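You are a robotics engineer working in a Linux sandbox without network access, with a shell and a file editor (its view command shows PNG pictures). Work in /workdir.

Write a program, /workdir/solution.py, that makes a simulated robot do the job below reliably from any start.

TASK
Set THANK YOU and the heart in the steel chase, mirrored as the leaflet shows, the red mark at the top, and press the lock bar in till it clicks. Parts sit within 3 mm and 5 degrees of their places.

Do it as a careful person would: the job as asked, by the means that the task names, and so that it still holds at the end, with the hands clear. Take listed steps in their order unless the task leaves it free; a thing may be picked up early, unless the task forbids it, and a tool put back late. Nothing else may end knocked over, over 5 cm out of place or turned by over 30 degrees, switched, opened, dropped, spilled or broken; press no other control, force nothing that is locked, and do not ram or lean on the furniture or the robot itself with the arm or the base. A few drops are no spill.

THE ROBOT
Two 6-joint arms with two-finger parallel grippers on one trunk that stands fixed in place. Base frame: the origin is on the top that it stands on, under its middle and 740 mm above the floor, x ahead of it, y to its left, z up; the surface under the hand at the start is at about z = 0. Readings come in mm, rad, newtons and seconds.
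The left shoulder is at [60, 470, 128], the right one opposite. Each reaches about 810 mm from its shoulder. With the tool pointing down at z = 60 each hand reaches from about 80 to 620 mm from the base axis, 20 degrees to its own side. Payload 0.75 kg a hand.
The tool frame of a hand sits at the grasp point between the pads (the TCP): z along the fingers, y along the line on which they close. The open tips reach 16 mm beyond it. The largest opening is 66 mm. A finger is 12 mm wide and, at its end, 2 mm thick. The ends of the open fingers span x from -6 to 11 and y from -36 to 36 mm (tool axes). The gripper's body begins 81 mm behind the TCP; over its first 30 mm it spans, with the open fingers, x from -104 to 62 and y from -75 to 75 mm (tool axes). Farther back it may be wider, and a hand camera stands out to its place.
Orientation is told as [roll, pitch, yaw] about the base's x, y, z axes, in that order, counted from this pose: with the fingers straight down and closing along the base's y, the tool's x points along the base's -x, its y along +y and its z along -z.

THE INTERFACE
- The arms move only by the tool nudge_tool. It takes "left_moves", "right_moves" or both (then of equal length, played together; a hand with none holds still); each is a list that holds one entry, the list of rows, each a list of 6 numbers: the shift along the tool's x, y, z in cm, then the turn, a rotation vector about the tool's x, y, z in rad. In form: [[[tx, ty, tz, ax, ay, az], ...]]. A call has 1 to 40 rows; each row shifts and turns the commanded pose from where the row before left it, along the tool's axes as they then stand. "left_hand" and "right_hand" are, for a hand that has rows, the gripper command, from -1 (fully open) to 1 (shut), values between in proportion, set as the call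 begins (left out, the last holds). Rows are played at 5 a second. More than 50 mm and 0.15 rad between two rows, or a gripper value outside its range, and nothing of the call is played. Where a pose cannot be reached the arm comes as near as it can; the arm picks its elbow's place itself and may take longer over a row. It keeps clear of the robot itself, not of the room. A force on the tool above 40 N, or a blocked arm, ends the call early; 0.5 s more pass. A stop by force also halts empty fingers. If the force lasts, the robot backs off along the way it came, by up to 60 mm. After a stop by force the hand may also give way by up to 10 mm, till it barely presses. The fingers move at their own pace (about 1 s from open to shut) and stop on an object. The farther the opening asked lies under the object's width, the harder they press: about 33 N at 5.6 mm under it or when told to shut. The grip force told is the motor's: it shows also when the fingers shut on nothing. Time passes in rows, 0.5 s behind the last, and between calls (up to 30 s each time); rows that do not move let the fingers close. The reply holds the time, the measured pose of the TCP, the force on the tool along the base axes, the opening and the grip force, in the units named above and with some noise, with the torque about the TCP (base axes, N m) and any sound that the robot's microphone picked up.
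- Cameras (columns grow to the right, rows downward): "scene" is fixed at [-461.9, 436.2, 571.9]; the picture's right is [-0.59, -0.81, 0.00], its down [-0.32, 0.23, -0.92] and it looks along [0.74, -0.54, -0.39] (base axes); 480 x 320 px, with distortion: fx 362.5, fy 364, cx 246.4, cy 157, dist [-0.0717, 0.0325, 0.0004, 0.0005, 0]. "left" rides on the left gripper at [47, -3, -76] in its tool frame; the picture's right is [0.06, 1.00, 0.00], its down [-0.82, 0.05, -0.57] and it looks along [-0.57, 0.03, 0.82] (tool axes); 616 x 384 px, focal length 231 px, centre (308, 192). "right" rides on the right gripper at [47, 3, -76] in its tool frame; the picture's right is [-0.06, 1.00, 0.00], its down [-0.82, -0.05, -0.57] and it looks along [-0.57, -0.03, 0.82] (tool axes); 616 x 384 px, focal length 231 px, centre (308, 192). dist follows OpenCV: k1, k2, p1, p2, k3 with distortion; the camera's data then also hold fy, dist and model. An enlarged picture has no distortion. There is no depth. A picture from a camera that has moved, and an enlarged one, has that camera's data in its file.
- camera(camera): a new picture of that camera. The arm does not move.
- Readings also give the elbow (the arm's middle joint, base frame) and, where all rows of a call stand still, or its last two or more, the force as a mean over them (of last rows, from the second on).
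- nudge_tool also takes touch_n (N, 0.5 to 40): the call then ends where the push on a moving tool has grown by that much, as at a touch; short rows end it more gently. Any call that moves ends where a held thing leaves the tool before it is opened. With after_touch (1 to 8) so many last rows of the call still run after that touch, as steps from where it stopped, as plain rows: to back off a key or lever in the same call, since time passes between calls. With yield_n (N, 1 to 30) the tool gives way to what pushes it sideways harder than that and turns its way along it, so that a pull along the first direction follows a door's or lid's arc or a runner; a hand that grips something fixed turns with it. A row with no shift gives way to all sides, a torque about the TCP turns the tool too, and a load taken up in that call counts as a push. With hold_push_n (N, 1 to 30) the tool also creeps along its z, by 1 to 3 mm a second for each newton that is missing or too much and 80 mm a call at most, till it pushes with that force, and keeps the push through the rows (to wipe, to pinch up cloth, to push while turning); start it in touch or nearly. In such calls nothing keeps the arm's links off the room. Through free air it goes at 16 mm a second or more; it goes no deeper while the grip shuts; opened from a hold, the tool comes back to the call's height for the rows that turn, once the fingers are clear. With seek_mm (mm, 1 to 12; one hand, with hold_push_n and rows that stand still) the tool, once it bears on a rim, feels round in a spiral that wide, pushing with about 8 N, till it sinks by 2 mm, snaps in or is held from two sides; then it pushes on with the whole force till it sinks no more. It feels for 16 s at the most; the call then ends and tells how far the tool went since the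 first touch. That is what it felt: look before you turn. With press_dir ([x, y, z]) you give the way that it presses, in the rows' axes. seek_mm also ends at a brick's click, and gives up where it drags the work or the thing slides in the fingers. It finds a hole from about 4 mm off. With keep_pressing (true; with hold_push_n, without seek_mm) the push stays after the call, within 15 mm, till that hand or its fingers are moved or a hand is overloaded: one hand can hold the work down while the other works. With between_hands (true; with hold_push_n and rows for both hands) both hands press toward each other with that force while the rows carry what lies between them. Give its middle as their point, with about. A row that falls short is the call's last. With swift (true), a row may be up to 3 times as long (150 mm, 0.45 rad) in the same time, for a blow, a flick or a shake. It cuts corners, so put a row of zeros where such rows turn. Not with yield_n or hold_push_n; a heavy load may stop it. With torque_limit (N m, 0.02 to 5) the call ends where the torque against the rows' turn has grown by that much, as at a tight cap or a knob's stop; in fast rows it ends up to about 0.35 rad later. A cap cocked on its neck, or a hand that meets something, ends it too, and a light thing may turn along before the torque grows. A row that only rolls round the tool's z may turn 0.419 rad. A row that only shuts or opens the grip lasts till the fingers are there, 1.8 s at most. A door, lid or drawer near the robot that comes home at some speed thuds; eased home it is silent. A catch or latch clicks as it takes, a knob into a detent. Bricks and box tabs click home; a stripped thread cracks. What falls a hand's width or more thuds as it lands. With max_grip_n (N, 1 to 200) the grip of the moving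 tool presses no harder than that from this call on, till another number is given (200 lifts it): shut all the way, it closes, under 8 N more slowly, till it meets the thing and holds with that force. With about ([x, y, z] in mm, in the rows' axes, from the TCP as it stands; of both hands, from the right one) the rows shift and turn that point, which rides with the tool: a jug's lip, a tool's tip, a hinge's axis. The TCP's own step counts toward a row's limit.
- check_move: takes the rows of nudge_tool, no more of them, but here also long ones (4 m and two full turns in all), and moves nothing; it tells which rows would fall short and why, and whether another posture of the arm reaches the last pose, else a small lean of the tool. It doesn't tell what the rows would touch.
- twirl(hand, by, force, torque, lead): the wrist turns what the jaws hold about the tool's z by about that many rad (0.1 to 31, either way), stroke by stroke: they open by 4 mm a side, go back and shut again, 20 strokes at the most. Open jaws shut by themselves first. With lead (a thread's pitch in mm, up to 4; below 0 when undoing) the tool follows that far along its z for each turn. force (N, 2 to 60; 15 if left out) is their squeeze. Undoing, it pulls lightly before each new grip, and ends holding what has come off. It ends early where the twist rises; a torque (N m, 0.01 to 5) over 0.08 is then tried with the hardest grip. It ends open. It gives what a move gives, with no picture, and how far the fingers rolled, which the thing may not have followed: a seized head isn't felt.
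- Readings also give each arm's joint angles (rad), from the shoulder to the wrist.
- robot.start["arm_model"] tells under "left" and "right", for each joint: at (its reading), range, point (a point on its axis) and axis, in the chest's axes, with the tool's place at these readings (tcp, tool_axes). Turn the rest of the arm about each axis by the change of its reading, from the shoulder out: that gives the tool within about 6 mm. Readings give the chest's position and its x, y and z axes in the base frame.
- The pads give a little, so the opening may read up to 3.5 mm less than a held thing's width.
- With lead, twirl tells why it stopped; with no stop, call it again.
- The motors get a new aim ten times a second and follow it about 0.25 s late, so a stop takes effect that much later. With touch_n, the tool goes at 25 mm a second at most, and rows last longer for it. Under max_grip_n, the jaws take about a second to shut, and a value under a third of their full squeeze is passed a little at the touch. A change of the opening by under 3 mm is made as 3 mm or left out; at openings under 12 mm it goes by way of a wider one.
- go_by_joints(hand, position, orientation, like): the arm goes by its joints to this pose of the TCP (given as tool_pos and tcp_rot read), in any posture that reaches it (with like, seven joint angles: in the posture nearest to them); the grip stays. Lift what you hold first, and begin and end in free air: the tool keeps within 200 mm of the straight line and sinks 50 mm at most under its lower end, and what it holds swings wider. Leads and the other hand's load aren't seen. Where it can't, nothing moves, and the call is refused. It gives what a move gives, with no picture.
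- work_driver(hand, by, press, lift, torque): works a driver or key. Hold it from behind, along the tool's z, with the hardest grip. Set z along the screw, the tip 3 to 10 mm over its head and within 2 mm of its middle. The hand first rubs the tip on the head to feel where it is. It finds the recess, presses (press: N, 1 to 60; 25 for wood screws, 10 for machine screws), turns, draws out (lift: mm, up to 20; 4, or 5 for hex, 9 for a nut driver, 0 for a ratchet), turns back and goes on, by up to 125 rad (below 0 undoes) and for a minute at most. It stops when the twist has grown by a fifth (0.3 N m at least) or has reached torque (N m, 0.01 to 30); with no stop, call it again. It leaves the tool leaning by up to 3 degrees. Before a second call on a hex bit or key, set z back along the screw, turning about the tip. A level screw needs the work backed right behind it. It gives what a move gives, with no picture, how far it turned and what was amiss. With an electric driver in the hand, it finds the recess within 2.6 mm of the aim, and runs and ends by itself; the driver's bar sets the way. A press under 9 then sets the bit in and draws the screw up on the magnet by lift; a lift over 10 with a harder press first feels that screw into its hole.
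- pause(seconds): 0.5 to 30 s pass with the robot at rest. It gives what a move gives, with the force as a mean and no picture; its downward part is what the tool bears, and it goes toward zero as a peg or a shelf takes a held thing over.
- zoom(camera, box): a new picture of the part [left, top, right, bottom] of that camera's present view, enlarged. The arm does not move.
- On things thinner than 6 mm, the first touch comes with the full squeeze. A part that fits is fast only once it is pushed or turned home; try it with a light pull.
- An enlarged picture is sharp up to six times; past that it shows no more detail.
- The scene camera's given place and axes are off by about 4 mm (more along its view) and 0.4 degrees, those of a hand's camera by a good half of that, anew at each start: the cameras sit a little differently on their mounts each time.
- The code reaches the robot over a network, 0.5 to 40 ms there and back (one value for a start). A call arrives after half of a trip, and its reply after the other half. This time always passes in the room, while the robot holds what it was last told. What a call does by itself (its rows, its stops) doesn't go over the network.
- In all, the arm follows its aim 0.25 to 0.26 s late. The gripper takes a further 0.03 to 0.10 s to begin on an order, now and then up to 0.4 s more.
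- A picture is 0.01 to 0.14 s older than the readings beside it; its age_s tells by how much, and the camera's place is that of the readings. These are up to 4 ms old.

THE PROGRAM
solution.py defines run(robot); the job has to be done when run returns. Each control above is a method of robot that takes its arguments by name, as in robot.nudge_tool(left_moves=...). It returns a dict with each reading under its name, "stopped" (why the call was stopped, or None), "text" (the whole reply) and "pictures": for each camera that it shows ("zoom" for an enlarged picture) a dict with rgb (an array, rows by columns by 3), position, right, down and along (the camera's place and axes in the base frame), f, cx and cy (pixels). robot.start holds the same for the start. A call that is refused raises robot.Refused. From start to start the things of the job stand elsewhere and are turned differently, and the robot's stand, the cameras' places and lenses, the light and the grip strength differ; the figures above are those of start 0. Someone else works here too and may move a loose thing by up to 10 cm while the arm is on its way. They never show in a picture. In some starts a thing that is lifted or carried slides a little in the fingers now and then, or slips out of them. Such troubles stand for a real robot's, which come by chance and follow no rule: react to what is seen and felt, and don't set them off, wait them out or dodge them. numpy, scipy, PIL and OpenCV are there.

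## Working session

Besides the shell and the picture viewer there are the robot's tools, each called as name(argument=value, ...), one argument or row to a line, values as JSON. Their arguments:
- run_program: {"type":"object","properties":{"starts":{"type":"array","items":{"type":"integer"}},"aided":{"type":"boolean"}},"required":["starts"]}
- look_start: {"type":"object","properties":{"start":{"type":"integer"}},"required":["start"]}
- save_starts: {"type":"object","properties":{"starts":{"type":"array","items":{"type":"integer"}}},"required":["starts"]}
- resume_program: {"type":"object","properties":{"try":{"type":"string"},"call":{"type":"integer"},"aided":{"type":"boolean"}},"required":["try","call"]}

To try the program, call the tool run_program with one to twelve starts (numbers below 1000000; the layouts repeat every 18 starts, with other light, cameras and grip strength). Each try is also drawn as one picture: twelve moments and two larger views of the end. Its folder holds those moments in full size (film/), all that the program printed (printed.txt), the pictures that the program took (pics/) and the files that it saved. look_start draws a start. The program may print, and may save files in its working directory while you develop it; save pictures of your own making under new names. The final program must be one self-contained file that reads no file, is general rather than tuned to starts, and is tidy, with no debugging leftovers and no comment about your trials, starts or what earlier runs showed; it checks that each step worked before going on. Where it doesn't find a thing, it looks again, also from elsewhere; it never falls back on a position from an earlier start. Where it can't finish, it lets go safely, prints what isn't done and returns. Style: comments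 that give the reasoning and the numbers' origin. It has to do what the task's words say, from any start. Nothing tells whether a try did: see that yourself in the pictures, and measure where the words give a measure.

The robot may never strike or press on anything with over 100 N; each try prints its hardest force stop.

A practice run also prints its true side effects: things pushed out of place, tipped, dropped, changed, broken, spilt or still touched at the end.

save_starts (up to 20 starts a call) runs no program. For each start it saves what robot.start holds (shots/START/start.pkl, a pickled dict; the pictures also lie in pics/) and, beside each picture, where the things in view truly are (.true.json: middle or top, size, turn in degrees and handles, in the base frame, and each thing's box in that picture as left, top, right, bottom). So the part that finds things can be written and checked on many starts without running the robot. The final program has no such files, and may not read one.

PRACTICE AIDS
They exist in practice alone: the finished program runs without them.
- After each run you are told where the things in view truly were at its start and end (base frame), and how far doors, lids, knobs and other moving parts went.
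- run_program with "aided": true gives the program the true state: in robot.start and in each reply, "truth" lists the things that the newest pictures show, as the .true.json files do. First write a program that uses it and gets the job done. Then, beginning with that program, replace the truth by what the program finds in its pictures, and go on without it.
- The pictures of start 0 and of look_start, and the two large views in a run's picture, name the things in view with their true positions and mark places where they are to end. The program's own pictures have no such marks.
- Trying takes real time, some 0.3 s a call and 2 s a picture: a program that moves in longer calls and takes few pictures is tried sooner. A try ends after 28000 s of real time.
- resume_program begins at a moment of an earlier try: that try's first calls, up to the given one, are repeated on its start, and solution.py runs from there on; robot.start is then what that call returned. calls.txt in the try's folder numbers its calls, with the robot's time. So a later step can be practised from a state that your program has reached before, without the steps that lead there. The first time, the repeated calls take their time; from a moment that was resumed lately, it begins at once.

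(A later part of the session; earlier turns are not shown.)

```bash
cd /workdir; cat src/30_vision.py
```

```text
# ----------------------------------------------------------------------------
# Vision: a shape's edges are laid over a picture and pulled onto the edges there.
# ----------------------------------------------------------------------------

# A fitted pose, its covariance, the share of the edges in view that the picture bears
# out, and the length (mm) of the edges in view.
Fit = namedtuple("Fit", "pose cov score seen")
NO_FIT = Fit(np.eye(4), np.eye(6), 0.0, 0.0)

# Fixed draws from a normal distribution, with which a pose's uncertainty is searched.
DRAWS = np.random.default_rng(0).normal(size=(900, 6)) * np.linspace(0, 1.5, 900)[:, None] ** 0.3


def best_of(*fits):
    return max(fits, key=lambda fit: fit.score)


def sample(image, pixels):
    """The image between its pixels; pixels is any stack of (column, row)."""
    flat = pixels.reshape(len(pixels), -1, 2).astype(np.float32)
    values = cv2.remap(image, flat, None, cv2.INTER_LINEAR, borderMode=cv2.BORDER_REPLICATE)
    return values.reshape(pixels.shape[:-1] + image.shape[2:])


class Picture:
    """A hand-camera picture with the camera's pose; the hand's own fingers are masked."""

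    def __init__(self, data, motors, pose, fingers):
        self.motors, self.pose, self.f = motors, pose, data["f"]
        self.centre = np.array([data["cx"], data["cy"]]) - 0.5
        self.lab = cv2.cvtColor(data["rgb"].astype(np.float32) / 255, cv2.COLOR_RGB2Lab)
        self.chroma = norm(self.lab[..., 1:], axis=2)
        # Type is both dark and grey; wood, even in shade, and the mat are neither.
        self.light = cv2.GaussianBlur(self.lab[..., 0] + 0.8 * self.chroma, (0, 0), 0.5)
        self.blurs = {}
        self.mask = np.zeros(self.chroma.shape, np.uint8)
        for points in fingers:
            outline = cv2.convexHull(np.round(self.project(points)).astype(np.int32))
            cv2.fillConvexPoly(self.mask, outline, 1)
            cv2.polylines(self.mask, [outline], True, 1, round(self.f / 40))

    def blurred(self, sigma):
        sigma = round(sigma * 4) / 4
        if sigma not in self.blurs:
            self.blurs[sigma] = cv2.GaussianBlur(self.lab, (0, 0), sigma)
        return self.blurs[sigma]

    def project(self, points):
        local = (points - self.pose[:3, 3]) @ self.pose[:3, :3]
        return local[..., :2] / np.maximum(local[..., 2:], 1) * self.f + self.centre

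    def rays(self, pixels):
        flat = (np.asarray(pixels) - self.centre) / self.f
        return unit(np.insert(flat, 2, 1, axis=-1)) @ self.pose[:3, :3].T

    def on_level(self, pixels, height):
        """Where the pixels' rays meet a level plane; far away for rays that don't go down."""
        eye, rays = self.pose[:3, 3], self.rays(pixels)
        return eye + rays * (eye[2] - height) / np.maximum(-rays[..., 2:], 0.01)

    def clear(self, pixels, shape=None):
        """Which pixels are within the picture and, unless these are sought, off the fingers."""
        inside = ((pixels > 2) & (pixels < np.array(self.mask.shape[::-1]) - 3)).all(-1)
        return inside & ((sample(self.mask, pixels) == 0) | isinstance(shape, Fingers))

    def scale(self, point):
        """Pixels per mm at a point."""
        return self.f / max((point - self.pose[:3, 3]) @ self.pose[:3, 2], 20)


def behind(points, eye, things):
    """Which points are hidden from the eye by the boxes of the (shape, pose) pairs."""
    hidden = np.zeros(len(points), bool)
    for shape, pose in things:
        start = apply(inv(pose), points)
        way = apply(inv(pose), [eye]) - start + 1e-9
        for low, high in shape.boxes:       # shrunk, so that a box's own edges stay in view
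            a, b = (low + 0.4 - start) / way, (high - 0.4 - start) / way
            enter, leave = np.minimum(a, b).max(1), np.maximum(a, b).min(1)
            hidden |= (leave > np.maximum(enter, 0)) & (enter < 1)
    return hidden


def edges_in_view(pic, shape, pose, others):
    edges = shape.edges
    to_eye = apply(inv(pose), [pic.pose[:3, 3]]) - edges[:, :3]
    a, b = (to_eye * edges[:, 6:9]).sum(1) > 0, (to_eye * edges[:, 9:12]).sum(1) > 0
    edges = edges[np.where(edges[:, 12] > 0, a & b, a | b)]
    return edges[~behind(apply(pose, edges[:, :3]), pic.pose[:3, 3], [(shape, pose), *others])]


def edge_pixels(pic, edges, pose):
    """The edge points in the picture, and the unit normals there (to the edges' right)."""
    pixels = pic.project(apply(pose, edges[:, :3]))
    along = unit(pic.project(apply(pose, edges[:, :3] + 0.01 * edges[:, 3:6])) - pixels + 1e-12)
    return pixels, along[..., ::-1] * (-1, 1)


def find_edges(pic, pixels, normals, dark, reach):
    """Along each normal, the offset and contrast of the best edge within reach pixels."""
    step = max(reach / 8, 0.4)
    offsets = np.arange(-10, 11) * step
    across = pixels[:, None, None] + offsets[:, None, None] * normals[:, None, None]
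    along = np.arange(-1, 2)[:, None] * (normals[:, ::-1] * (1, -1))[:, None, None]
    profile = sample(pic.blurred(max(0.75, 0.8 * step)), across + along * max(1, step)).mean(2)
    slope = (profile[:, 2:] - profile[:, :-2]) / (2 * min(step, 1))
    contrast = norm(slope, axis=2)
    # The type's edges count only where they run from dark to light.
    contrast = np.where(dark[:, None] > 0, np.maximum(slope[..., 0], 0), contrast)
    before, peak, after = contrast[:, :-2], contrast[:, 1:-1], contrast[:, 2:]
    merit = np.sqrt(peak) * np.exp(-0.5 * (offsets[2:-2] / reach) ** 2)
    merit *= (peak >= before) & (peak > after)
    best = np.arange(len(pixels)), merit.argmax(1)
    bend = np.minimum(before[best] - 2 * peak[best] + after[best], -1e-6)
    fine = np.clip(0.5 * (before[best] - after[best]) / bend, -1, 1)
    return offsets[2:-2][best[1]] + step * fine, peak[best] * (merit[best] > 0)


def refine(pic, shape, pose, prior, cov, others=(), reach=3.0):
    """Robust least squares on the edges from pose on, held by the prior and its covariance.

    reach is how far (mm) the edges are looked for at first; it shrinks to half a mm.
    """
    scale, stiffness = pic.scale(pose[:3, 3]), inv(cov)
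    last = max(2.0, 0.5 * scale)
    for window in np.geomspace(max(reach * scale, last), last, 5):
        edges = edges_in_view(pic, shape, pose, others)
        if len(edges):
            edges = edges[pic.clear(edge_pixels(pic, edges, pose)[0], shape)]
        if len(edges) < 12:
            return NO_FIT
        pixels, normals = edge_pixels(pic, edges, pose)
        offset, contrast = find_edges(pic, pixels, normals, edges[:, 13], window)
        found = pixels + normals * offset[:, None]
        # Grain gives contrasts up to 0.7; points under 4 px apart tell nothing new.
        trust = np.clip((contrast - 0.7) / 1.5, 0, 1)
        noise = window / 4
        for _ in range(3):
            points = apply(pose, edges[:, :3])
            local = (points - pic.pose[:3, 3]) @ pic.pose[:3, :3]
            error = ((found - pic.project(points)) * normals).sum(1)
            pull = np.c_[normals, -(normals * local[:, :2]).sum(1) / local[:, 2]]
            pull = (pull * pic.f / local[:, 2:]) @ pic.pose[:3, :3].T
            jacobian = np.c_[pull, np.cross(points - pose[:3, 3], pull)]
            weight = trust * min(1, shape.spacing * scale / 4) / (2 * noise) ** 2
            weight = weight / (1 + (error / noise) ** 2) ** 2
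            normal = jacobian.T @ (jacobian * weight[:, None]) + stiffness
            pose = nudged(pose, np.linalg.solve(
                normal, jacobian.T @ (weight * error) + stiffness @ gap(pose, prior)))
    score = (trust * (abs(error) < 0.45 * last)).mean()
    return Fit(pose, inv(normal), score, len(edges) * shape.spacing)


def track(pic, shape, prior, cov, others=()):
    """Find a shape whose pose is roughly known: try poses all over cov, refine the best."""
    edges = edges_in_view(pic, shape, prior, others)
    if len(edges) < 12:
        return NO_FIT
    edges = edges[::1 + len(edges) // 120]
    poses = nudged(prior, DRAWS @ np.linalg.cholesky(cov).T)
    pixels, normals = edge_pixels(pic, edges, poses)
    # The blur bridges the gaps between the tried poses.
    scatter = np.median(norm(pixels - pixels[0], axis=2))
    sigma = np.clip(scatter / 8, 1, 6)
    slopes = [sample(cv2.Sobel(pic.blurred(sigma), -1, *d) * sigma / 8, pixels)
              for d in ((1, 0), (0, 1))]
    square = ((slopes[0] * normals[..., :1] + slopes[1] * normals[..., 1:]) ** 2).sum(2)
    agree = (square / ((slopes[0] ** 2 + slopes[1] ** 2).sum(2) + 8)) ** 2
    merit = np.where(pic.clear(pixels, shape), agree, 0.1).mean(1) - 0.002 * (DRAWS ** 2).sum(1)
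    reach = max(2.0, 3 * sigma / pic.scale(prior[:3, 3]))
    fits = [refine(pic, shape, poses[i], prior, cov, others, reach) for i in np.argsort(-merit)[:4]]
    return best_of(*fits)


def blots(pic, masks, smallest, largest, on_bench):
    """The pixels of each connected patch of the masks whose size (mm2) and place can be right."""
    for mask in masks:
        count, labels, stats, centres = cv2.connectedComponentsWithStats(
            (mask & (pic.mask == 0)).astype(np.uint8))
        for i in np.flatnonzero(stats[1:, cv2.CC_STAT_AREA] > 15) + 1:
            point = pic.on_level(centres[i], 20)
            area = stats[i, cv2.CC_STAT_AREA] / pic.scale(point) ** 2
            if smallest < area < largest and on_bench(point):
                left, top, width, height = stats[i, :4]
                patch = labels[top:top + height, left:left + width] == i
                yield np.argwhere(patch)[:, ::-1] + (left, top)


def resting(pic, part, rot, pixel, point):
    """The pose with this rotation that shows the part's point at the pixel, lying on the bench."""
    height = BOARD / 2 + (rot @ point)[2] - (part.corners @ rot[2]).min()
    return frame(rot, pic.on_level(pixel, height) - rot @ point)


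def guess_blocks(pic, wanted, on_bench):
    """Name dark blots by their shape, whatever the slant, and guess the blocks' poses.

    The map that gives a type the blot's centre and spread is fixed but for one turn, so
    only that is searched. Its foreshortening tells the slant, up to a mirror image.
    """
    usual = np.median(pic.light[pic.mask == 0])
    levels = [pic.light < usual * share for share in (0.3, 0.42, 0.54, 0.66, 0.78, 0.9)]
    turns = spin(Z, np.arange(0, 360, 6) * DEG)[:, :2, :2] * (1, -1)
    for blot in blots(pic, levels, 40, 1100, on_bench):
        centre, root = blot.mean(0), np.linalg.cholesky(np.cov(blot.T) + np.eye(2) / 12)
        ray = pic.rays(centre)
        per_pixel = (pic.rays(centre + np.eye(2)) - ray).T
        distance = norm(pic.on_level(centre, 22) - pic.pose[:3, 3])
        for part in BLOCKS:
            middle, own_root, grid, _ = part.ink
            maps = root @ turns @ inv(own_root)
            sizes = np.linalg.svd(per_pixel @ maps, compute_uv=False) * distance
            maps = maps[(abs(sizes[:, 0] - 1.05) < 0.3) & (sizes[:, 1] > 0.25)]
            if part not in wanted or not len(maps):
                continue
            seen = sample(pic.light, centre + (grid - middle) @ maps.swapaxes(1, 2))
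            likeness = likeness_of(seen, part.ink_at(grid))
            if likeness.max() < 0.55:
                continue
            flat = per_pixel @ maps[likeness.argmax()]
            _, (long, short), (_, slant) = np.linalg.svd(flat, full_matrices=False)
            depth = np.outer(ray, slant) * np.sqrt(1 - (short / long) ** 2)
            for axes in (flat / long + depth, flat / long - depth):
                rot = squared(np.c_[axes, np.cross(*axes.T)])
                if rot[2, 2] > -0.4:
                    yield likeness.max(), part, resting(pic, part, rot, centre, np.r_[middle, FACE])


def stretch(pic, blot, height):
    """A blot's direction, length and width on a level plane, and the pixel of its middle."""
    points = pic.on_level(blot, height)[:, :2].astype(np.float32)
    centre, (a, b), angle = cv2.minAreaRect(points)
    return (angle + 90 * (b > a)) * DEG, max(a, b), min(a, b), pic.project(np.r_[centre, height])


def red_blots(pic, on_bench):
    """The lock bar's handle and the chase's mark are the only strong red on the bench."""
    a, b = pic.lab[..., 1], pic.lab[..., 2]
    return blots(pic, [(a > 24) & (b < 1.15 * a)], 120, 2000, on_bench)


def guess_spacer(pic, on_bench):
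    """The spacer is a long patch of a brown that is redder than the bench and the blocks."""
    soft = pic.blurred(1)
    hue = np.arctan2(soft[..., 2], soft[..., 1]) / DEG
    masks = [(hue > 15) & (hue < top) & (pic.chroma > 10) for top in (58, 66, 74, 100)]
    for blot in blots(pic, masks, 900, 4000, on_bench):
        yaw, length, _, pixel = stretch(pic, blot, 15)
        if 95 < length < 135:
            for roll in (0, 90 * DEG):
                rot = (spin(Z, yaw) @ spin(X, roll))[:3, :3]
                yield 1.0, SPACER, resting(pic, SPACER, rot, pixel, SPACER.middle)


def guess_lock(pic, on_bench):
    """From a red patch, the brass body is sought all round: yellow, and 111 mm long."""
    soft = pic.blurred(1)
    yellow = np.clip(soft[..., 2] - abs(soft[..., 1]), 0, 45)
    body = np.mgrid[-50:50:21j, 0:1, 5.5:6].reshape(3, -1).T
    for blot in red_blots(pic, on_bench):
        for roll in (0, 94 * DEG):          # on its side it tips onto the handle
            rots = (spin(Z, np.arange(0, 360, 4) * DEG) @ spin(X, roll))[:, :3, :3]
            poses = np.array([resting(pic, LOCK, rot, blot.mean(0), 24.5 * Z) for rot in rots])
            merit = sample(yellow, pic.project(apply(poses, body))).mean(1)
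            if merit.max() > 12:
                yield 1.0, LOCK, poses[merit.argmax()]


def guess_chase(pic, on_bench):
    """The red mark runs along the chase's top wall, 58 mm from its middle."""
    for blot in red_blots(pic, on_bench):
        yaw, _, _, pixel = stretch(pic, blot, BOARD + RIM)
        for angle in (yaw, yaw + np.pi):
            yield shift(pic.on_level(pixel, BOARD + RIM)) @ spin(Z, angle) @ shift((0, -58, -RIM))


def levelled(part, pose, pivot=None):
    """The pose turned about a point of the part (its middle) till it rests on its lowest face."""
    rot, pivot = pose[:3, :3], part.middle if pivot is None else pivot
    axis = abs(rot[2]).argmax()
    up = rot[:, axis] * np.sign(rot[2, axis])
    if part is LOCK and axis == 1:
        up = unit(up - np.tan(4 * DEG) * rot[:, 2])
    across = np.cross(up, Z)
    rot = turn(across * np.arccos(min(up[2], 1)) / max(norm(across), 1e-9)) @ rot
    return frame(rot, apply(pose, [pivot])[0] - rot @ pivot)


def likeness_of(seen, ink):
    """The correlation (along the last axis) of darkness in the picture with the share of ink."""
    seen, ink = (unit(v - v.mean(-1, keepdims=True) + 1e-6) for v in (seen, ink))
    return -(seen * ink).sum(-1)


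def faces(pic, pose):
    """Whether a block at this pose turns its type to the camera, slanting 70 degrees at most."""
    return unit(pic.pose[:3, 3] - pose[:3, 3] - BODY * pose[:3, 2]) @ pose[:3, 2] > 0.34


def looks_right(pic, part, pose, others=(), hidden=0.0):
    """How like the part the surfaces at this pose look, up to 1; edges alone can deceive.

    hidden is the answer where less than half of them is in view.
    """
    if part.ink:
        points = apply(pose, np.insert(part.ink.grid, 2, BODY, axis=1))
    else:
        points = apply(pose, np.mgrid[-50:50:21j, 0:1, 6:7].reshape(3, -1).T)
    pixels = pic.project(points)
    shown = pic.clear(pixels) & ~behind(points, pic.pose[:3, 3], others)
    if shown.mean() < 0.5 or (part.ink and not faces(pic, pose)):
        return hidden
    if part.ink:
        # A ray is dark if it meets the type at any height; the lens blurs by about a pixel.
        rays = pic.rays(pixels[shown, None] + rectangle(-1, 1, -1, 1)) @ pose[:3, :3]
        eye = apply(inv(pose), [pic.pose[:3, 3]])[0]
        ink = np.max([part.ink_at(eye[:2] + rays[..., :2] * (height - eye[2]) / rays[..., 2:])
                      for height in np.linspace(BODY, FACE, 3)], axis=0)
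        return likeness_of(sample(pic.light, pixels[shown]), ink.mean(1))
    # The spacer's hue is about 60 degrees, that of brass about 80.
    _, a, b = np.median(sample(pic.lab, pixels)[shown], axis=0)
    return float(30 < np.arctan2(b, a) / DEG < 73 if part is SPACER else b > 2 * abs(a))


def settle(pic, part, guess, others=()):
    """Fit a part from a rough guess: flat on a face, unless a slant fits clearly better."""
    def fitted(start, cov):
        fit = refine(pic, part, start, start, cov, others)
        if 0.3 < fit.score < 0.8 or not part.ink:       # it may have stuck halfway
            fit = best_of(fit, track(pic, part, fit.pose, np.minimum(cov, spread(4, 6)), others))
        return fit

    if not part.ink:
        guess = track(pic, part, guess, spread((4, 4, 6), (3, 3, 7)), others).pose
    free = fitted(guess, spread(8, 15))
    level = levelled(part, free.pose if free.score > 0.6 else guess, part.size[2] * Z)
    flat = fitted(level, spread(8, (0.7, 0.7, 15)))
    return flat if flat.score > free.score - 0.08 else free


def merit_of(pic, part, fit, others=()):
    """A fit's score, cut where the look is wrong: the right type gives over 0.9, others less."""
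    likeness = looks_right(pic, part, fit.pose, others)
    return fit.score * np.clip((likeness - 0.7) / 0.25, 0, 1.2) * min(fit.seen / 200, 1)


def detect(pic, wanted, on_bench, things=()):
    """Everything that may be one of the wanted parts, as (merit, part, fit), the best first."""
    guesses = list(guess_blocks(pic, wanted, on_bench))
    if SPACER in wanted:
        guesses += guess_spacer(pic, on_bench)
    if LOCK in wanted:
        guesses += guess_lock(pic, on_bench)
    found, tried = [], []
    for _, part, guess in sorted(guesses, key=lambda guess: -guess[0]):
        steps = [gap(guess, pose) for other, pose in tried if other is part]
        if len(steps) > 5 or any(norm(s[:3]) < 5 and norm(s[3:]) < 0.2 for s in steps):
            continue
        tried.append((part, guess))
        others = [(other, pose) for other, pose in things if other is not part]
        fits = [settle(pic, part, guess, others)]
        if part.name == "H":                # its bar sits 0.55 mm high, which tells its top
            fits.append(settle(pic, part, fits[0].pose @ spin(Z, np.pi), others))
        found += [(merit_of(pic, part, fit, others), part, fit) for fit in fits]
    return sorted(found, key=lambda entry: -entry[0])


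def lying(pic, part, blot):
    """Poses in which the block lies flat, with the blot for its top face."""
    yaw, length, width, pixel = stretch(pic, blot, 25)
    area = len(blot) / pic.scale(pic.on_level(pixel, 25)) ** 2
    if length < 60 and width > 15 and area > 0.7 * length * width:
        # Face down, on its side or on its end, each either way along the blot.
        rests = frame(turn(90 * DEG * np.array([2 * X, Y, X])))
        for pose in (spin(Z, yaw + np.array([[0], [90 * DEG]])) @ rests).reshape(-1, 4, 4):
            top = part.middle + pose[2, :3] * (abs(pose[2, :3]) @ part.size) / 2
            yield resting(pic, part, pose[:3, :3], pixel, top)


# A box looks the same four ways round, so this many rotations lie about 8 degrees apart.
SLANTS = Rotation.random(7000, random_state=0).as_matrix()


def propped(pic, part, blot):
    """Poses at any slant in which the block's outline is as wide as the blot, every way."""
    ray, rays = pic.rays(blot.mean(0)), pic.rays(blot)
    directions = turn(np.outer(np.arange(12) * np.pi / 12, ray)) @ unit(np.cross(ray, X))
    widths, seen = abs(directions @ SLANTS) @ part.size, np.ptp(rays @ directions.T, axis=0)
    distances = widths.mean(1, keepdims=True) / seen.mean()
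    middles = pic.pose[:3, 3] + distances * ray
    # Its middle is 10 mm high on the bench and 55 on top of the type; blots are 1.5 mm unsure.
    errors = np.where(abs(middles[:, 2] - 30) < 35, (widths - distances * seen).std(1), np.inf)
    for i in np.argsort(errors)[:8]:
        if errors[i] < 1.5:
            yield frame(SLANTS[i], middles[i] - SLANTS[i] @ part.middle)


def plain_blocks(pic, wanted, on_bench, things):
    """What may be a wanted block that doesn't show its type, as (score, part, pose).

    Its top face or all of it is lighter, redder or yellower than what lies round it.
    """
    _, a, b = np.moveaxis(pic.blurred(1.5), 2, 0)
    masks = [image > level for image in (b - abs(a), pic.light, a)
             for level in np.linspace(*np.percentile(image[pic.mask == 0], (30, 99.8)), 16)]
    # A patch on a known part is explained, but for the low spacer, on which a block may lean.
    known, tried = [thing for thing in things if thing[0] not in (CHASE, SPACER)], []
    for blot in blots(pic, masks, 330, 2000, on_bench):
        place = pic.on_level(blot.mean(0), 0)
        mark = np.r_[place, np.sqrt(len(blot)) / pic.scale(place)]
        if (len(blot) < 0.85 * cv2.contourArea(cv2.convexHull(blot.astype(np.int32)))
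                or behind(place[None], pic.pose[:3, 3], known)[0]
                or any(norm(mark - old) < 1 for old in tried)):
            continue
        tried.append(mark)
        for part in wanted:
            for guesses, tilt in ((lying, 2), (propped, 10)):
                for guess in guesses(pic, part, blot):
                    fit = refine(pic, part.body, guess, guess, spread(6, (tilt, tilt, 10)), things)
                    if fit.seen > 100 and room(apply(fit.pose, [part.middle]), things) > 5:
                        yield fit.score, part, fit.pose


def ways_round(found):
    """For the six best plain blocks that differ, the four poses that fill the same space each."""
    halves = shift(BODY / 2 * Z) @ frame(turn(np.pi * np.eye(4, 3, -1))) @ shift(-BODY / 2 * Z)
    ways = []
    for _, part, pose in found:
        if not any(other is part and norm(gap(pose, way)[3:]) < 0.3 for other, way in ways):
            ways += [(part, way) for way in pose @ halves]
    return ways[:24]


def support(pictures, part, pose, others):
    """The mean score of a block's pose in the pictures; type in view speaks for or against it."""
    fits = [track(pic, part, pose, spread(2, 2), others) for pic in pictures]
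    return np.mean([fit.score + looks_right(pic, part, fit.pose, others, hidden=0.5) - 0.5
                    for pic, fit in zip(pictures, fits)])
```

```bash
cd /workdir; cat src/40_kin.py src/50_plan.py
```

```text
# ----------------------------------------------------------------------------
# The arms. Lengths and ranges are those of robot.start["arm_model"]; the six
# angles are waist, shoulder, elbow, forearm roll, wrist pitch and wrist roll.
# ----------------------------------------------------------------------------

UPPER_ARM, FOREARM, HAND = np.array([60.0, 0, 300]), 300.0, 199.8
UPPER, CRANK = norm(UPPER_ARM), np.arctan2(60, 300)
TOOL_DOWN = np.diag([-1.0, 1, -1])      # the tool's axes at roll, pitch and yaw 0


def forward(shoulder, q):
    upper = shift(shoulder) @ spin(Z, q[..., 0]) @ spin(Y, q[..., 1]) @ shift(UPPER_ARM)
    wrist = upper @ spin(Y, q[..., 2]) @ shift(FOREARM * Z)
    return wrist @ spin(Z, q[..., 3]) @ spin(Y, q[..., 4]) @ spin(Z, q[..., 5]) @ shift(HAND * Z)


def backward(shoulder, pose):
    """Joint angles, elbow up, for a tool pose; out of reach the elbow comes out straight."""
    wrist = pose[..., :3, 3] - HAND * pose[..., :3, 2] - shoulder
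    waist = np.arctan2(wrist[..., 1], wrist[..., 0])
    cosine = ((wrist ** 2).sum(-1) - UPPER ** 2 - FOREARM ** 2) / (2 * UPPER * FOREARM)
    bend = np.arccos(np.clip(cosine, -1, 1))
    lift = (np.arctan2(norm(wrist[..., :2], axis=-1), wrist[..., 2]) - CRANK
            - np.arctan2(FOREARM * np.sin(bend), UPPER + FOREARM * np.cos(bend)))
    hand = spin(Y, -lift - bend - CRANK) @ spin(Z, -waist) @ pose
    return np.stack([waist, lift, bend + CRANK, np.arctan2(hand[..., 1, 2], hand[..., 0, 2]),
                     np.arccos(np.clip(hand[..., 2, 2], -1, 1)),
                     np.arctan2(hand[..., 2, 1], -hand[..., 2, 0])], -1)


def levers(q):
    """How far (m) the wrist stands out from the shoulder and from the elbow."""
    fore = FOREARM * np.sin(q[..., 1] + q[..., 2])
    return (UPPER * np.sin(q[..., 1] + CRANK) + fore) / 1000, fore / 1000


class Halted(Exception):
    """A move was cut short, so what follows it must be planned anew."""


class Unfinished(Exception):
    """The job can't be carried on."""


class Arm:
    """One arm with its camera, moved in true poses although its motors read and follow badly."""

    def __init__(self, robot, side):
        self.robot, self.side, self.reply = robot, side, robot.start
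        self.shoulder = np.add(robot.start["arm_model"][side]["point"][1],
                               robot.start["chest position"])
        self.given_mount = inv(self.read_pose()) @ camera_pose(robot.start["pictures"][side])
        # What the pictures teach: six joint offsets, the sag of shoulder and elbow for each
        # metre of lever, and the camera's true seat on its mount.
        self.errors = np.zeros(14)
        self.goal = self.motors()           # the joint angles last aimed at
        self.command = None                 # the commanded pose; None while it isn't known
        self.drag = np.zeros(6)             # each joint's last direction, from -1 to 1
        self.trim = np.zeros(6)             # what corrections have added to the command
        self.learnt = np.zeros((2, 6))      # this arm's own lag: its middle and half its width
        self.shunned = []                   # joint angles at which something failed
        self.clicked = False                # whether a catch was heard while it moved

    def order(self, control, **arguments):
        self.reply = getattr(self.robot, control)(**arguments)
        self.clicked |= bool(re.search("heard:.*(snap|click)", self.reply["text"]))

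    def read(self, name):
        return self.reply[f"{self.side}_{name}"]

    def read_pose(self):
        rot = Rotation.from_euler("xyz", self.read("tcp_rot")).as_matrix()
        return frame(rot @ TOOL_DOWN, self.read("tool_pos"))

    def motors(self):
        return backward(self.shoulder, self.read_pose())

    @staticmethod
    def offsets(q, errors):
        sag = np.stack(levers(q), -1) * errors[..., 6:8]
        return errors[..., :6] + sag @ np.eye(6)[1:3]

    def pose_at(self, q, errors=None):
        """The true tool pose at these motor angles."""
        errors = self.errors if errors is None else errors
        return forward(self.shoulder, q + self.offsets(q, errors))

    def motors_for(self, pose):
        q = backward(self.shoulder, pose)
        return q - self.offsets(q - self.errors[:6], self.errors)

    def mount(self, errors=None):
        """The camera's true pose in the tool's frame."""
        return nudged(self.given_mount, (self.errors if errors is None else errors)[..., 8:])

    @property
    def pose(self):
        return self.pose_at(self.motors())

    @property
    def aim(self):
        return self.pose_at(self.goal)

    @property
    def opening(self):
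        return self.read("gripper_width")

    def strain(self, pose):
        """What a tool pose costs: infinite out of range, more as the arm nears full stretch."""
        q = self.motors_for(pose)
        stretch = norm(pose[..., :3, 3] - HAND * pose[..., :3, 2] - self.shoulder, axis=-1)
        # The ranges are cut by about 0.1 rad, which leaves room for the lag and for corrections.
        fine = ((q > (-2.0, -1.2, 0.55, -1.6, 0.4, -2.85))
                & (q < (2.0, 1.12, 2.75, 1.6, 2.1, 2.85))).all(-1)
        fine &= norm(pose[..., :2, 3] - self.shoulder[:2], axis=-1) > 150
        cost = (np.maximum(stretch - 530, 0) / 35) ** 2 + np.maximum(abs(q[..., 5]) - 2.5, 0) * 3
        for other in self.shunned:
            cost = cost + 8 * (abs(q - other).max(-1) < 0.15)
        return np.where(fine, cost, np.inf)

    def shun(self, pose):
        """Something failed at this tool pose, so for a while prefer other ways."""
        self.shunned = self.shunned[-7:] + [self.motors_for(pose)]

    def lag(self, q, drag):
        """How far (rad) each joint rests behind its command after moving in direction drag.

        The middle is sag and the width is friction, both measured in free moves to and fro. The
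        shoulder bears the most, and its share grows with the wrist's lever.
        """
        lever = levers(q)[0]
        middle = np.array([0, -50 * lever, -6, 0, -2, 0]) / 1000 + self.learnt[0]
        width = np.array([2, 11 + 19 * lever, 7, 2, 3, 3]) / 1000 + self.learnt[1]
        return middle + width * drag

    def play(self, angles, opening=None, rest=2):
        """Send the joints through these angles, one set a row, with their lag made up for."""
        if self.command is None:
            self.anchor()
        commands = [self.command]
        for q in angles:
            self.drag = np.clip(self.drag + (q - self.goal) / 0.0015, -1, 1)
            self.trim *= np.exp(-abs(q - self.goal)[:3].max() / 0.15)
            self.goal = q
            commands.append(forward(self.shoulder, q + self.lag(q, self.drag) + self.trim))
        self.command = commands[-1]
        rows = as_rows(commands) + [[0.0] * 6] * rest
        grip = {} if opening is None else {f"{self.side}_hand": max(1 - float(opening) / 33, -1)}
        for first in range(0, len(rows), 40):
            self.order("nudge_tool", **{f"{self.side}_moves": [rows[first:first + 40]]}, **grip)
            if self.reply["stopped"]:
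                self.shun(self.aim)
                self.command, self.goal = None, self.motors()
                raise Halted(self.reply["stopped"])

    def anchor(self):
        """Rows are relative, so make the command known: give one pose outright, a little higher."""
        before, here = self.motors(), self.read_pose()
        inward = unit((self.shoulder - here[:3, 3]) * (1, 1, 0))
        for step in (25 * Z, 25 * Z + 15 * inward, 40 * Z + 40 * inward):
            pose = shift(step) @ here
            angles = Rotation.from_matrix(pose[:3, :3] @ TOOL_DOWN).as_euler("xyz")
            try:
                self.order("go_by_joints", hand=self.side, position=pose[:3, 3].tolist(),
                           orientation=angles.tolist(), like=self.read("joint angles"))
            except self.robot.Refused:
                continue
            self.goal = self.motors()
            if self.reply["stopped"]:
                raise Halted(self.reply["stopped"])
            self.command, self.drag, self.trim = pose, np.sign(self.goal - before), np.zeros(6)
            return
        raise Unfinished(f"the {self.side} arm can't get away from where it stands")

    def between(self, start, end, count):
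        """Poses on the straight line; the hand turns the way its joints can, however far."""
        poses = self.pose_at(np.linspace(*self.motors_for(np.array([start, end])), count + 1))
        poses[:, :3, 3] = np.linspace(start[:3, 3], end[:3, 3], count + 1)
        return poses[1:]

    def go(self, *poses, pace=35.0, opening=None, rest=2):
        """Move through the poses, by at most pace mm and 0.13 rad a row."""
        if self.command is None:
            self.anchor()
        angles, start = [], self.aim
        for end in poses:
            swing = norm(np.diff(self.motors_for(np.array([start, end])), axis=0))
            count = int(max(norm(gap(start, end)[:3]) / pace, swing / 0.13)) + 1
            angles += list(self.motors_for(self.between(start, end, count)))
            start = end
        self.play(angles, opening, rest)

    def arrive(self, *poses, within=1.5, **options):
        """Go, then correct by the readings till the tool is within so many mm. Free air only.

        What is missed after a long move teaches the lag, and after a step back its width.
        """
        before = self.motors()
        self.go(*poses, **options)
        miss = np.clip(self.goal - self.motors(), -0.01, 0.01) * (abs(self.goal - before) > 0.02)
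        self.learn(0.1 * miss, 0.1 * miss * self.drag)
        for _ in range(3):
            error = gap(self.pose, self.aim)
            if norm(error[:3]) < within and norm(error[3:]) < within * DEG:
                break
            miss, drag = np.clip(self.goal - self.motors(), -0.02, 0.02), self.drag
            self.drag = np.clip(drag + miss / 0.0012, -1, 1)
            self.trim += 0.7 * miss
            self.play([self.goal])
            left = np.clip(self.goal - self.motors() - 0.3 * miss, -0.01, 0.01)
            self.learn(np.zeros(6), 0.12 * left * (self.drag - drag))

    def bear_down(self, pose, pace):
        """Go to a pose that may be in touch with things; tells how high over it the tool stays.

        Friction alone can hold the soft arm up by 6 mm. A command as much deeper overcomes that.
        """
        self.go(pose, pace=pace)
        high = gap(pose, self.pose)[2]
        if high > 4:
            self.go(shift(-min(high, 8) * Z) @ pose, pace=3)
        return gap(pose, self.pose)[2]

    def learn(self, middle, width):
        """Amend the lag for later moves, leaving the present command as it is."""
        self.learnt += (middle, width)
        self.trim -= middle + width * self.drag

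    def grip(self, opening):
        """Open to so many mm, or shut; the fingers take a second for their whole stroke."""
        self.play([], opening, rest=3 + int(abs(opening - self.opening) / 13))

    def press(self, depth=0.0, **options):
        """Bear down along the fingers for three seconds, going depth mm on with the command."""
        rows = [[0, 0, depth / 150, 0, 0, 0]] * 15
        self.order("nudge_tool", **{f"{self.side}_moves": [rows]}, **options)
        self.command, self.goal = None, self.motors()

    def picture(self, target=None, span=None):
        """A picture, enlarged to show span mm from top to bottom round the target, if given."""
        if target is None:
            data = self.robot.camera(camera=self.side)["pictures"][self.side]
        else:
            whole = self.robot.start["pictures"][self.side]
            size = np.array(whole["rgb"].shape[1::-1])
            local = apply(inv(self.pose @ self.mount()), [target])[0]
            part = size * np.clip(span * whole["f"] / local[2] / size[1], 1 / 5, 1)
            corner = np.clip(local[:2] / local[2] * whole["f"] + (size - part) / 2, 0, size - part)
            box = np.round(np.r_[corner, corner + part]).astype(int).tolist()
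            data = self.robot.zoom(camera=self.side, box=box)["pictures"]["zoom"]
        # The arm creeps, so the picture's own data tell best where the motors stood.
        q = backward(self.shoulder, camera_pose(data) @ inv(self.given_mount))
        tool = self.pose_at(q)
        return Picture(data, q, tool @ self.mount(),
                       [apply(tool, finger_hull(self.opening, side)) for side in (1, -1)])


def camera_pose(data):
    return frame(squared(np.c_[data["right"], data["down"], data["along"]]), data["position"])


def as_rows(poses):
    """Rows for nudge_tool that lead through the poses; a turn too large for one row is split."""
    rows = []
    for start, end in zip(poses, poses[1:]):
        step = gap(start, end)
        count = int(max(norm(step[:3]) / 49, norm(step[3:]) / 0.148)) + 1
        for pose in nudged(start, np.outer(np.arange(count) / count, step)):
            rows.append(np.r_[step[:3] @ pose[:3, :3] / 10, step[3:] @ pose[:3, :3]] / count)
    return [row.tolist() for row in rows]


class Calibration:
    """A Kalman filter over both arms' errors and the chase's pose.

    The readings are off by some millimetres and degrees, nearly all of it fixed joint offsets.
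    Views of the level chase from several sides reveal them, and each later view keeps the
    estimate true where the work is being done.
    """

    def __init__(self, arms):
        self.state = np.zeros(34)
        self.slots = {arm: slice(6 + 14 * i, 20 + 14 * i) for i, arm in enumerate(arms)}
        for arm, slot in self.slots.items():
            arm.errors = self.state[slot]
        one_arm = np.r_[[0.025] * 3, [0.035] * 3, [0.02] * 2, [3.0] * 3, [0.005] * 3]
        self.cov = np.diag(np.r_[np.zeros(6), one_arm, one_arm] ** 2)
        self.first_chase = None

    def start_chase(self, pose):
        """Begin anew from a rough pose of the chase, which lies level on the board."""
        heading = np.arctan2(pose[1, 0], pose[0, 0])
        self.first_chase = shift((*pose[:2, 3], BOARD)) @ spin(Z, heading)
        self.state[:6], self.cov[:6], self.cov[:, :6] = 0, 0, 0
        self.cov[:6, :6] = spread((10, 10, 0.7), (0.05, 0.05, 3))

    def loosen_chase(self, mm, deg):
        """The chase lies loose, and may have slid by about so much."""
        self.cov[:6, :6] += spread((mm, mm, 0), (0, 0, deg))

    @property
    def chase(self):
        return nudged(self.first_chase, self.state[:6])

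    def update(self, arm, pic, shape, seen_from_camera, others=()):
        """Fit a shape whose pose in the camera follows from the state, and learn from it."""
        poses = pic.pose @ seen_from_camera(self.state + np.eye(35, 34, -1) * 1e-5)
        slopes = gap(poses[0], poses[1:]).T / 1e-5
        cov = slopes @ self.cov @ slopes.T + spread(0.25, 0.1)
        fit = track(pic, shape, poses[0], cov, others)
        step = gap(poses[0], fit.pose)
        # A view of few edges scores low; that will do where it only confirms the estimate.
        if fit.score < (0.4 if norm(step[:3]) < 1.2 else 0.55) or step @ inv(cov) @ step > 60:
            return False
        gain = self.cov @ slopes.T @ inv(cov)
        self.state += gain @ step
        self.cov += gain @ (fit.cov - cov) @ gain.T
        pic.pose = arm.pose_at(pic.motors) @ arm.mount()
        return True

    def see_fingers(self, arm, pic):
        """The fingertips in the picture tell where the camera sits."""
        return self.update(arm, pic, Fingers(arm.opening),
                           lambda states: inv(arm.mount(states[:, self.slots[arm]])))

    def see_chase(self, arm, pic, others=()):
        def seen_from_camera(states):
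            errors = states[:, self.slots[arm]]
            camera = arm.pose_at(pic.motors, errors) @ arm.mount(errors)
            return inv(camera) @ nudged(self.first_chase, states[:, :6])

        # The offsets wander a little with posture and load.
        joints = np.arange(34)[self.slots[arm]][:6]
        self.cov[joints, joints] += 0.0007 ** 2
        return self.update(arm, pic, CHASE, seen_from_camera, others)


# ----------------------------------------------------------------------------
# Room for the hand, and ways to hold things.
# ----------------------------------------------------------------------------

TIP = np.array([3.8, 0, 16])            # midway between the fingertips, in the tool's frame

# The outline of the gripper's body as the robot's description gives it, and of the camera.
BODY_POINTS = np.vstack([np.mgrid[-104:62:2j, -75:75:9j, -81:-140:2j].reshape(3, -1).T,
                         np.mgrid[-80:38:6j, -75:75:3j, -81:-80].reshape(3, -1).T,
                         [(x, y, z) for x, z in ((64, -64), (77, -83)) for y in (-21, 0, 21)]])

# The bench, the mast between the arms (with the berth that the robot keeps from it) and
# the arms' feet.
FIXTURES = Shape("fixtures", [((-200, -900, -99), (900, 900, 0)), ((-45, -45, 0), (45, 45, 125)),
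                              ((-120, -40, 0), (25, 40, 400)), ((-40, 385, 0), (145, 570, 200)),
                              ((-40, -570, 0), (145, -385, 200))], 1)
# The board, the raised counter to its right and the slanted leaflet behind it, in the frame in
# which the chase is first seen.
FURNITURE = Shape("furniture", [((-380, -105, -BOARD), (380, 255, 0)),
                                ((590, -500, -BOARD), (1200, 900, 220))], 1)
LEAFLET = Shape("leaflet", [((-260, 0, 0), (260, 200, 340))], 1)
LEAFLET_STAND = shift((0, 250, -BOARD)) @ spin(X, -34 * DEG)
# Where on the board, in that frame, a part may be put down to be taken anew.
STAGES = (shift(np.mgrid[-200:200:7j, -45:135:4j, 0:1].reshape(3, -1).T)[:, None]
          @ spin(Z, np.arange(12) * np.pi / 6)).reshape(-1, 4, 4)


def hand_points(opening):
    """Points all over the fingers and the gripper's body, in the tool's frame."""
    hulls = np.array([finger_hull(opening, side) for side in (1, -1)])
    shares = np.array([0, 0.07, 0.14, 0.22, 0.32, 0.5, 0.75, 1])[:, None, None, None]
    return np.vstack([(hulls[:, :4] + shares * (hulls[:, 4:] - hulls[:, :4])).reshape(-1, 3),
                      BODY_POINTS])


def room(points, things, margins=0):
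    """The least distance from the points (... x n x 3) to the things; negative inside one."""
    least = np.full(points.shape[:-2], np.inf)
    for shape, pose in things:
        local = (points - pose[:3, 3]) @ pose[:3, :3]
        for low, high in shape.boxes:
            out = np.maximum(low - local, local - high)
            distance = norm(np.maximum(out, 0), axis=-1) + np.minimum(out.max(-1), 0)
            least = np.minimum(least, (distance - margins).min(-1))
    return least


def lean_of(pose):
    """The angle between the fingers and straight down."""
    return np.arccos(np.clip(-pose[..., 2, 2], -1, 1))


def attitudes():
    """Tool rotations to choose views from: every heading, leaning up to 36 degrees any way."""
    leans = [np.zeros(3)] + [lean * DEG * np.array([np.cos(a), np.sin(a), 0])
                             for lean in (12, 24, 36) for a in np.arange(12) * np.pi / 6]
    headings = turn(np.outer(np.arange(24) * np.pi / 12, Z))
    return (turn(leans)[:, None] @ headings @ TOOL_DOWN).reshape(-1, 3, 3)


ATTITUDES = attitudes()
# Lines of sight in the tool's frame: along the middle of the strip that the fingers leave
# clear, 12 degrees off their direction, and through the gap between them, 36 degrees off.
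OVER_FINGERS, BETWEEN_FINGERS = turn(np.outer((-12 * DEG, -36 * DEG), Y)) @ Z


def grasp_width(part, grasp):
    """A grasp is the tool's pose in the part's frame. The lock bar is held by its handle."""
    return np.ptp(part.boxes[-1], axis=0)[abs(grasp[:3, 1]).argmax()]


def grasps_of(part):
    """Grasps across the part's length or width, from every side round that line."""
    grasps = []
    for closing in (X, -X, Y, -Y):
        for angle in np.arange(-180, 180, 7.5) * DEG:
            along = turn(closing * angle) @ -Z
            rot = np.c_[np.cross(closing, along), closing, along]
            if abs(angle) < 25 * DEG:       # the 10 mm wide tips dip on one side as they slant
                tip = (part.hold + 5 * abs(np.sin(angle))) * Z
            else:
                tip = part.boxes[-1].mean(0) - 2 * along
            grasps.append(frame(rot, tip - rot @ TIP))
    return [grasp for grasp in grasps if grasp_width(part, grasp) < 50]


def suits_chase(part, grasp):
    """Rows leave no room for fingers at the sides, nor the rim for fingers that hold too low."""
    tip = apply(grasp, [TIP])[0]
    return abs(grasp[1, 1]) > 0.98 and lean_of(grasp) < 28 * DEG and tip[2] > part.hold - 2.5


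def effort(arm, tools, opening, things):
    """What it costs the arm to come down to each tool pose; infinite where it can't."""
    cost = np.maximum(arm.strain(tools), arm.strain(shift(40 * Z) @ tools))
    cost += (lean_of(tools) / (30 * DEG)) ** 2
    points, fine = hand_points(opening), np.isfinite(cost)
    # The farther a point lies from the fingertips, the less sure is its place.
    free = room(apply(tools[fine], points), things, 0.06 * (TIP[2] - points[:, 2]))
    cost[fine] += np.where(free > 0, np.maximum(4 - free, 0) ** 2 / 4, np.inf)
    return cost


Plan = namedtuple("Plan", "cost arm grasp goal final")
NO_PLAN = Plan(np.inf, None, None, None, False)


def plan_direct(part, holds, chase, things):
    """The best of the holds, each (cost, arm, grasp), to set the part in the chase with."""
    plans = [NO_PLAN]
    for cost, arm, grasp in holds:
        if suits_chase(part, grasp):
            costs = cost + effort(arm, chase @ part.places @ grasp, 50, things)
            plans.append(Plan(costs.min(), arm, grasp, part.places[costs.argmin()], True))
    return min(plans, key=lambda plan: plan.cost)


def plan_staged(part, holds, rest, next_holds, stages, things):
    """The best way to put the part on a free stage, turned by rest, for one of the next holds."""
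    def on_stages(rot):
        return stages @ shift(-apply(rot, part.corners)[:, 2].min() * Z) @ rot

    # Round the part there must be room for the fingers, also on the next visit.
    low, high = part.corners.min(0) - 16, part.corners.max(0) + 16
    shares = np.mgrid[0:1:9j, 0:1:5j, 0:1:5j].reshape(3, -1).T
    outline = apply(on_stages(rest), low + (high - low) * shares)
    outline[..., 2] = BOARD + 8
    stages = stages[room(outline, things) > 4]
    onward = np.full(len(stages), np.inf)
    for cost, arm, grasp in next_holds:
        onward = np.minimum(onward, cost + effort(arm, on_stages(rest) @ grasp, 50, []))
    best = NO_PLAN
    for cost, arm, grasp in sorted(holds, key=lambda hold: hold[0]):
        # Let go tipped by up to 16 degrees, a part drops into its rest; it takes 35 to topple.
        for angle in np.array([0, 8, -8, 16, -16]) * DEG:
            goals = on_stages(rest @ spin(grasp[:3, 1], angle))
            costs = cost + onward + (angle / (10 * DEG)) ** 2
            lean = lean_of(goals @ grasp)
            hopeful = (costs + (lean / (30 * DEG)) ** 2 < best.cost) & (lean < 60 * DEG)
            if hopeful.any():
                goals, costs = goals[hopeful], costs[hopeful]
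                costs += effort(arm, goals @ grasp, grasp_width(part, grasp) + 12, things)
                if costs.min() < best.cost:
                    best = Plan(costs.min(), arm, grasp, goals[costs.argmin()], False)
    return best
```

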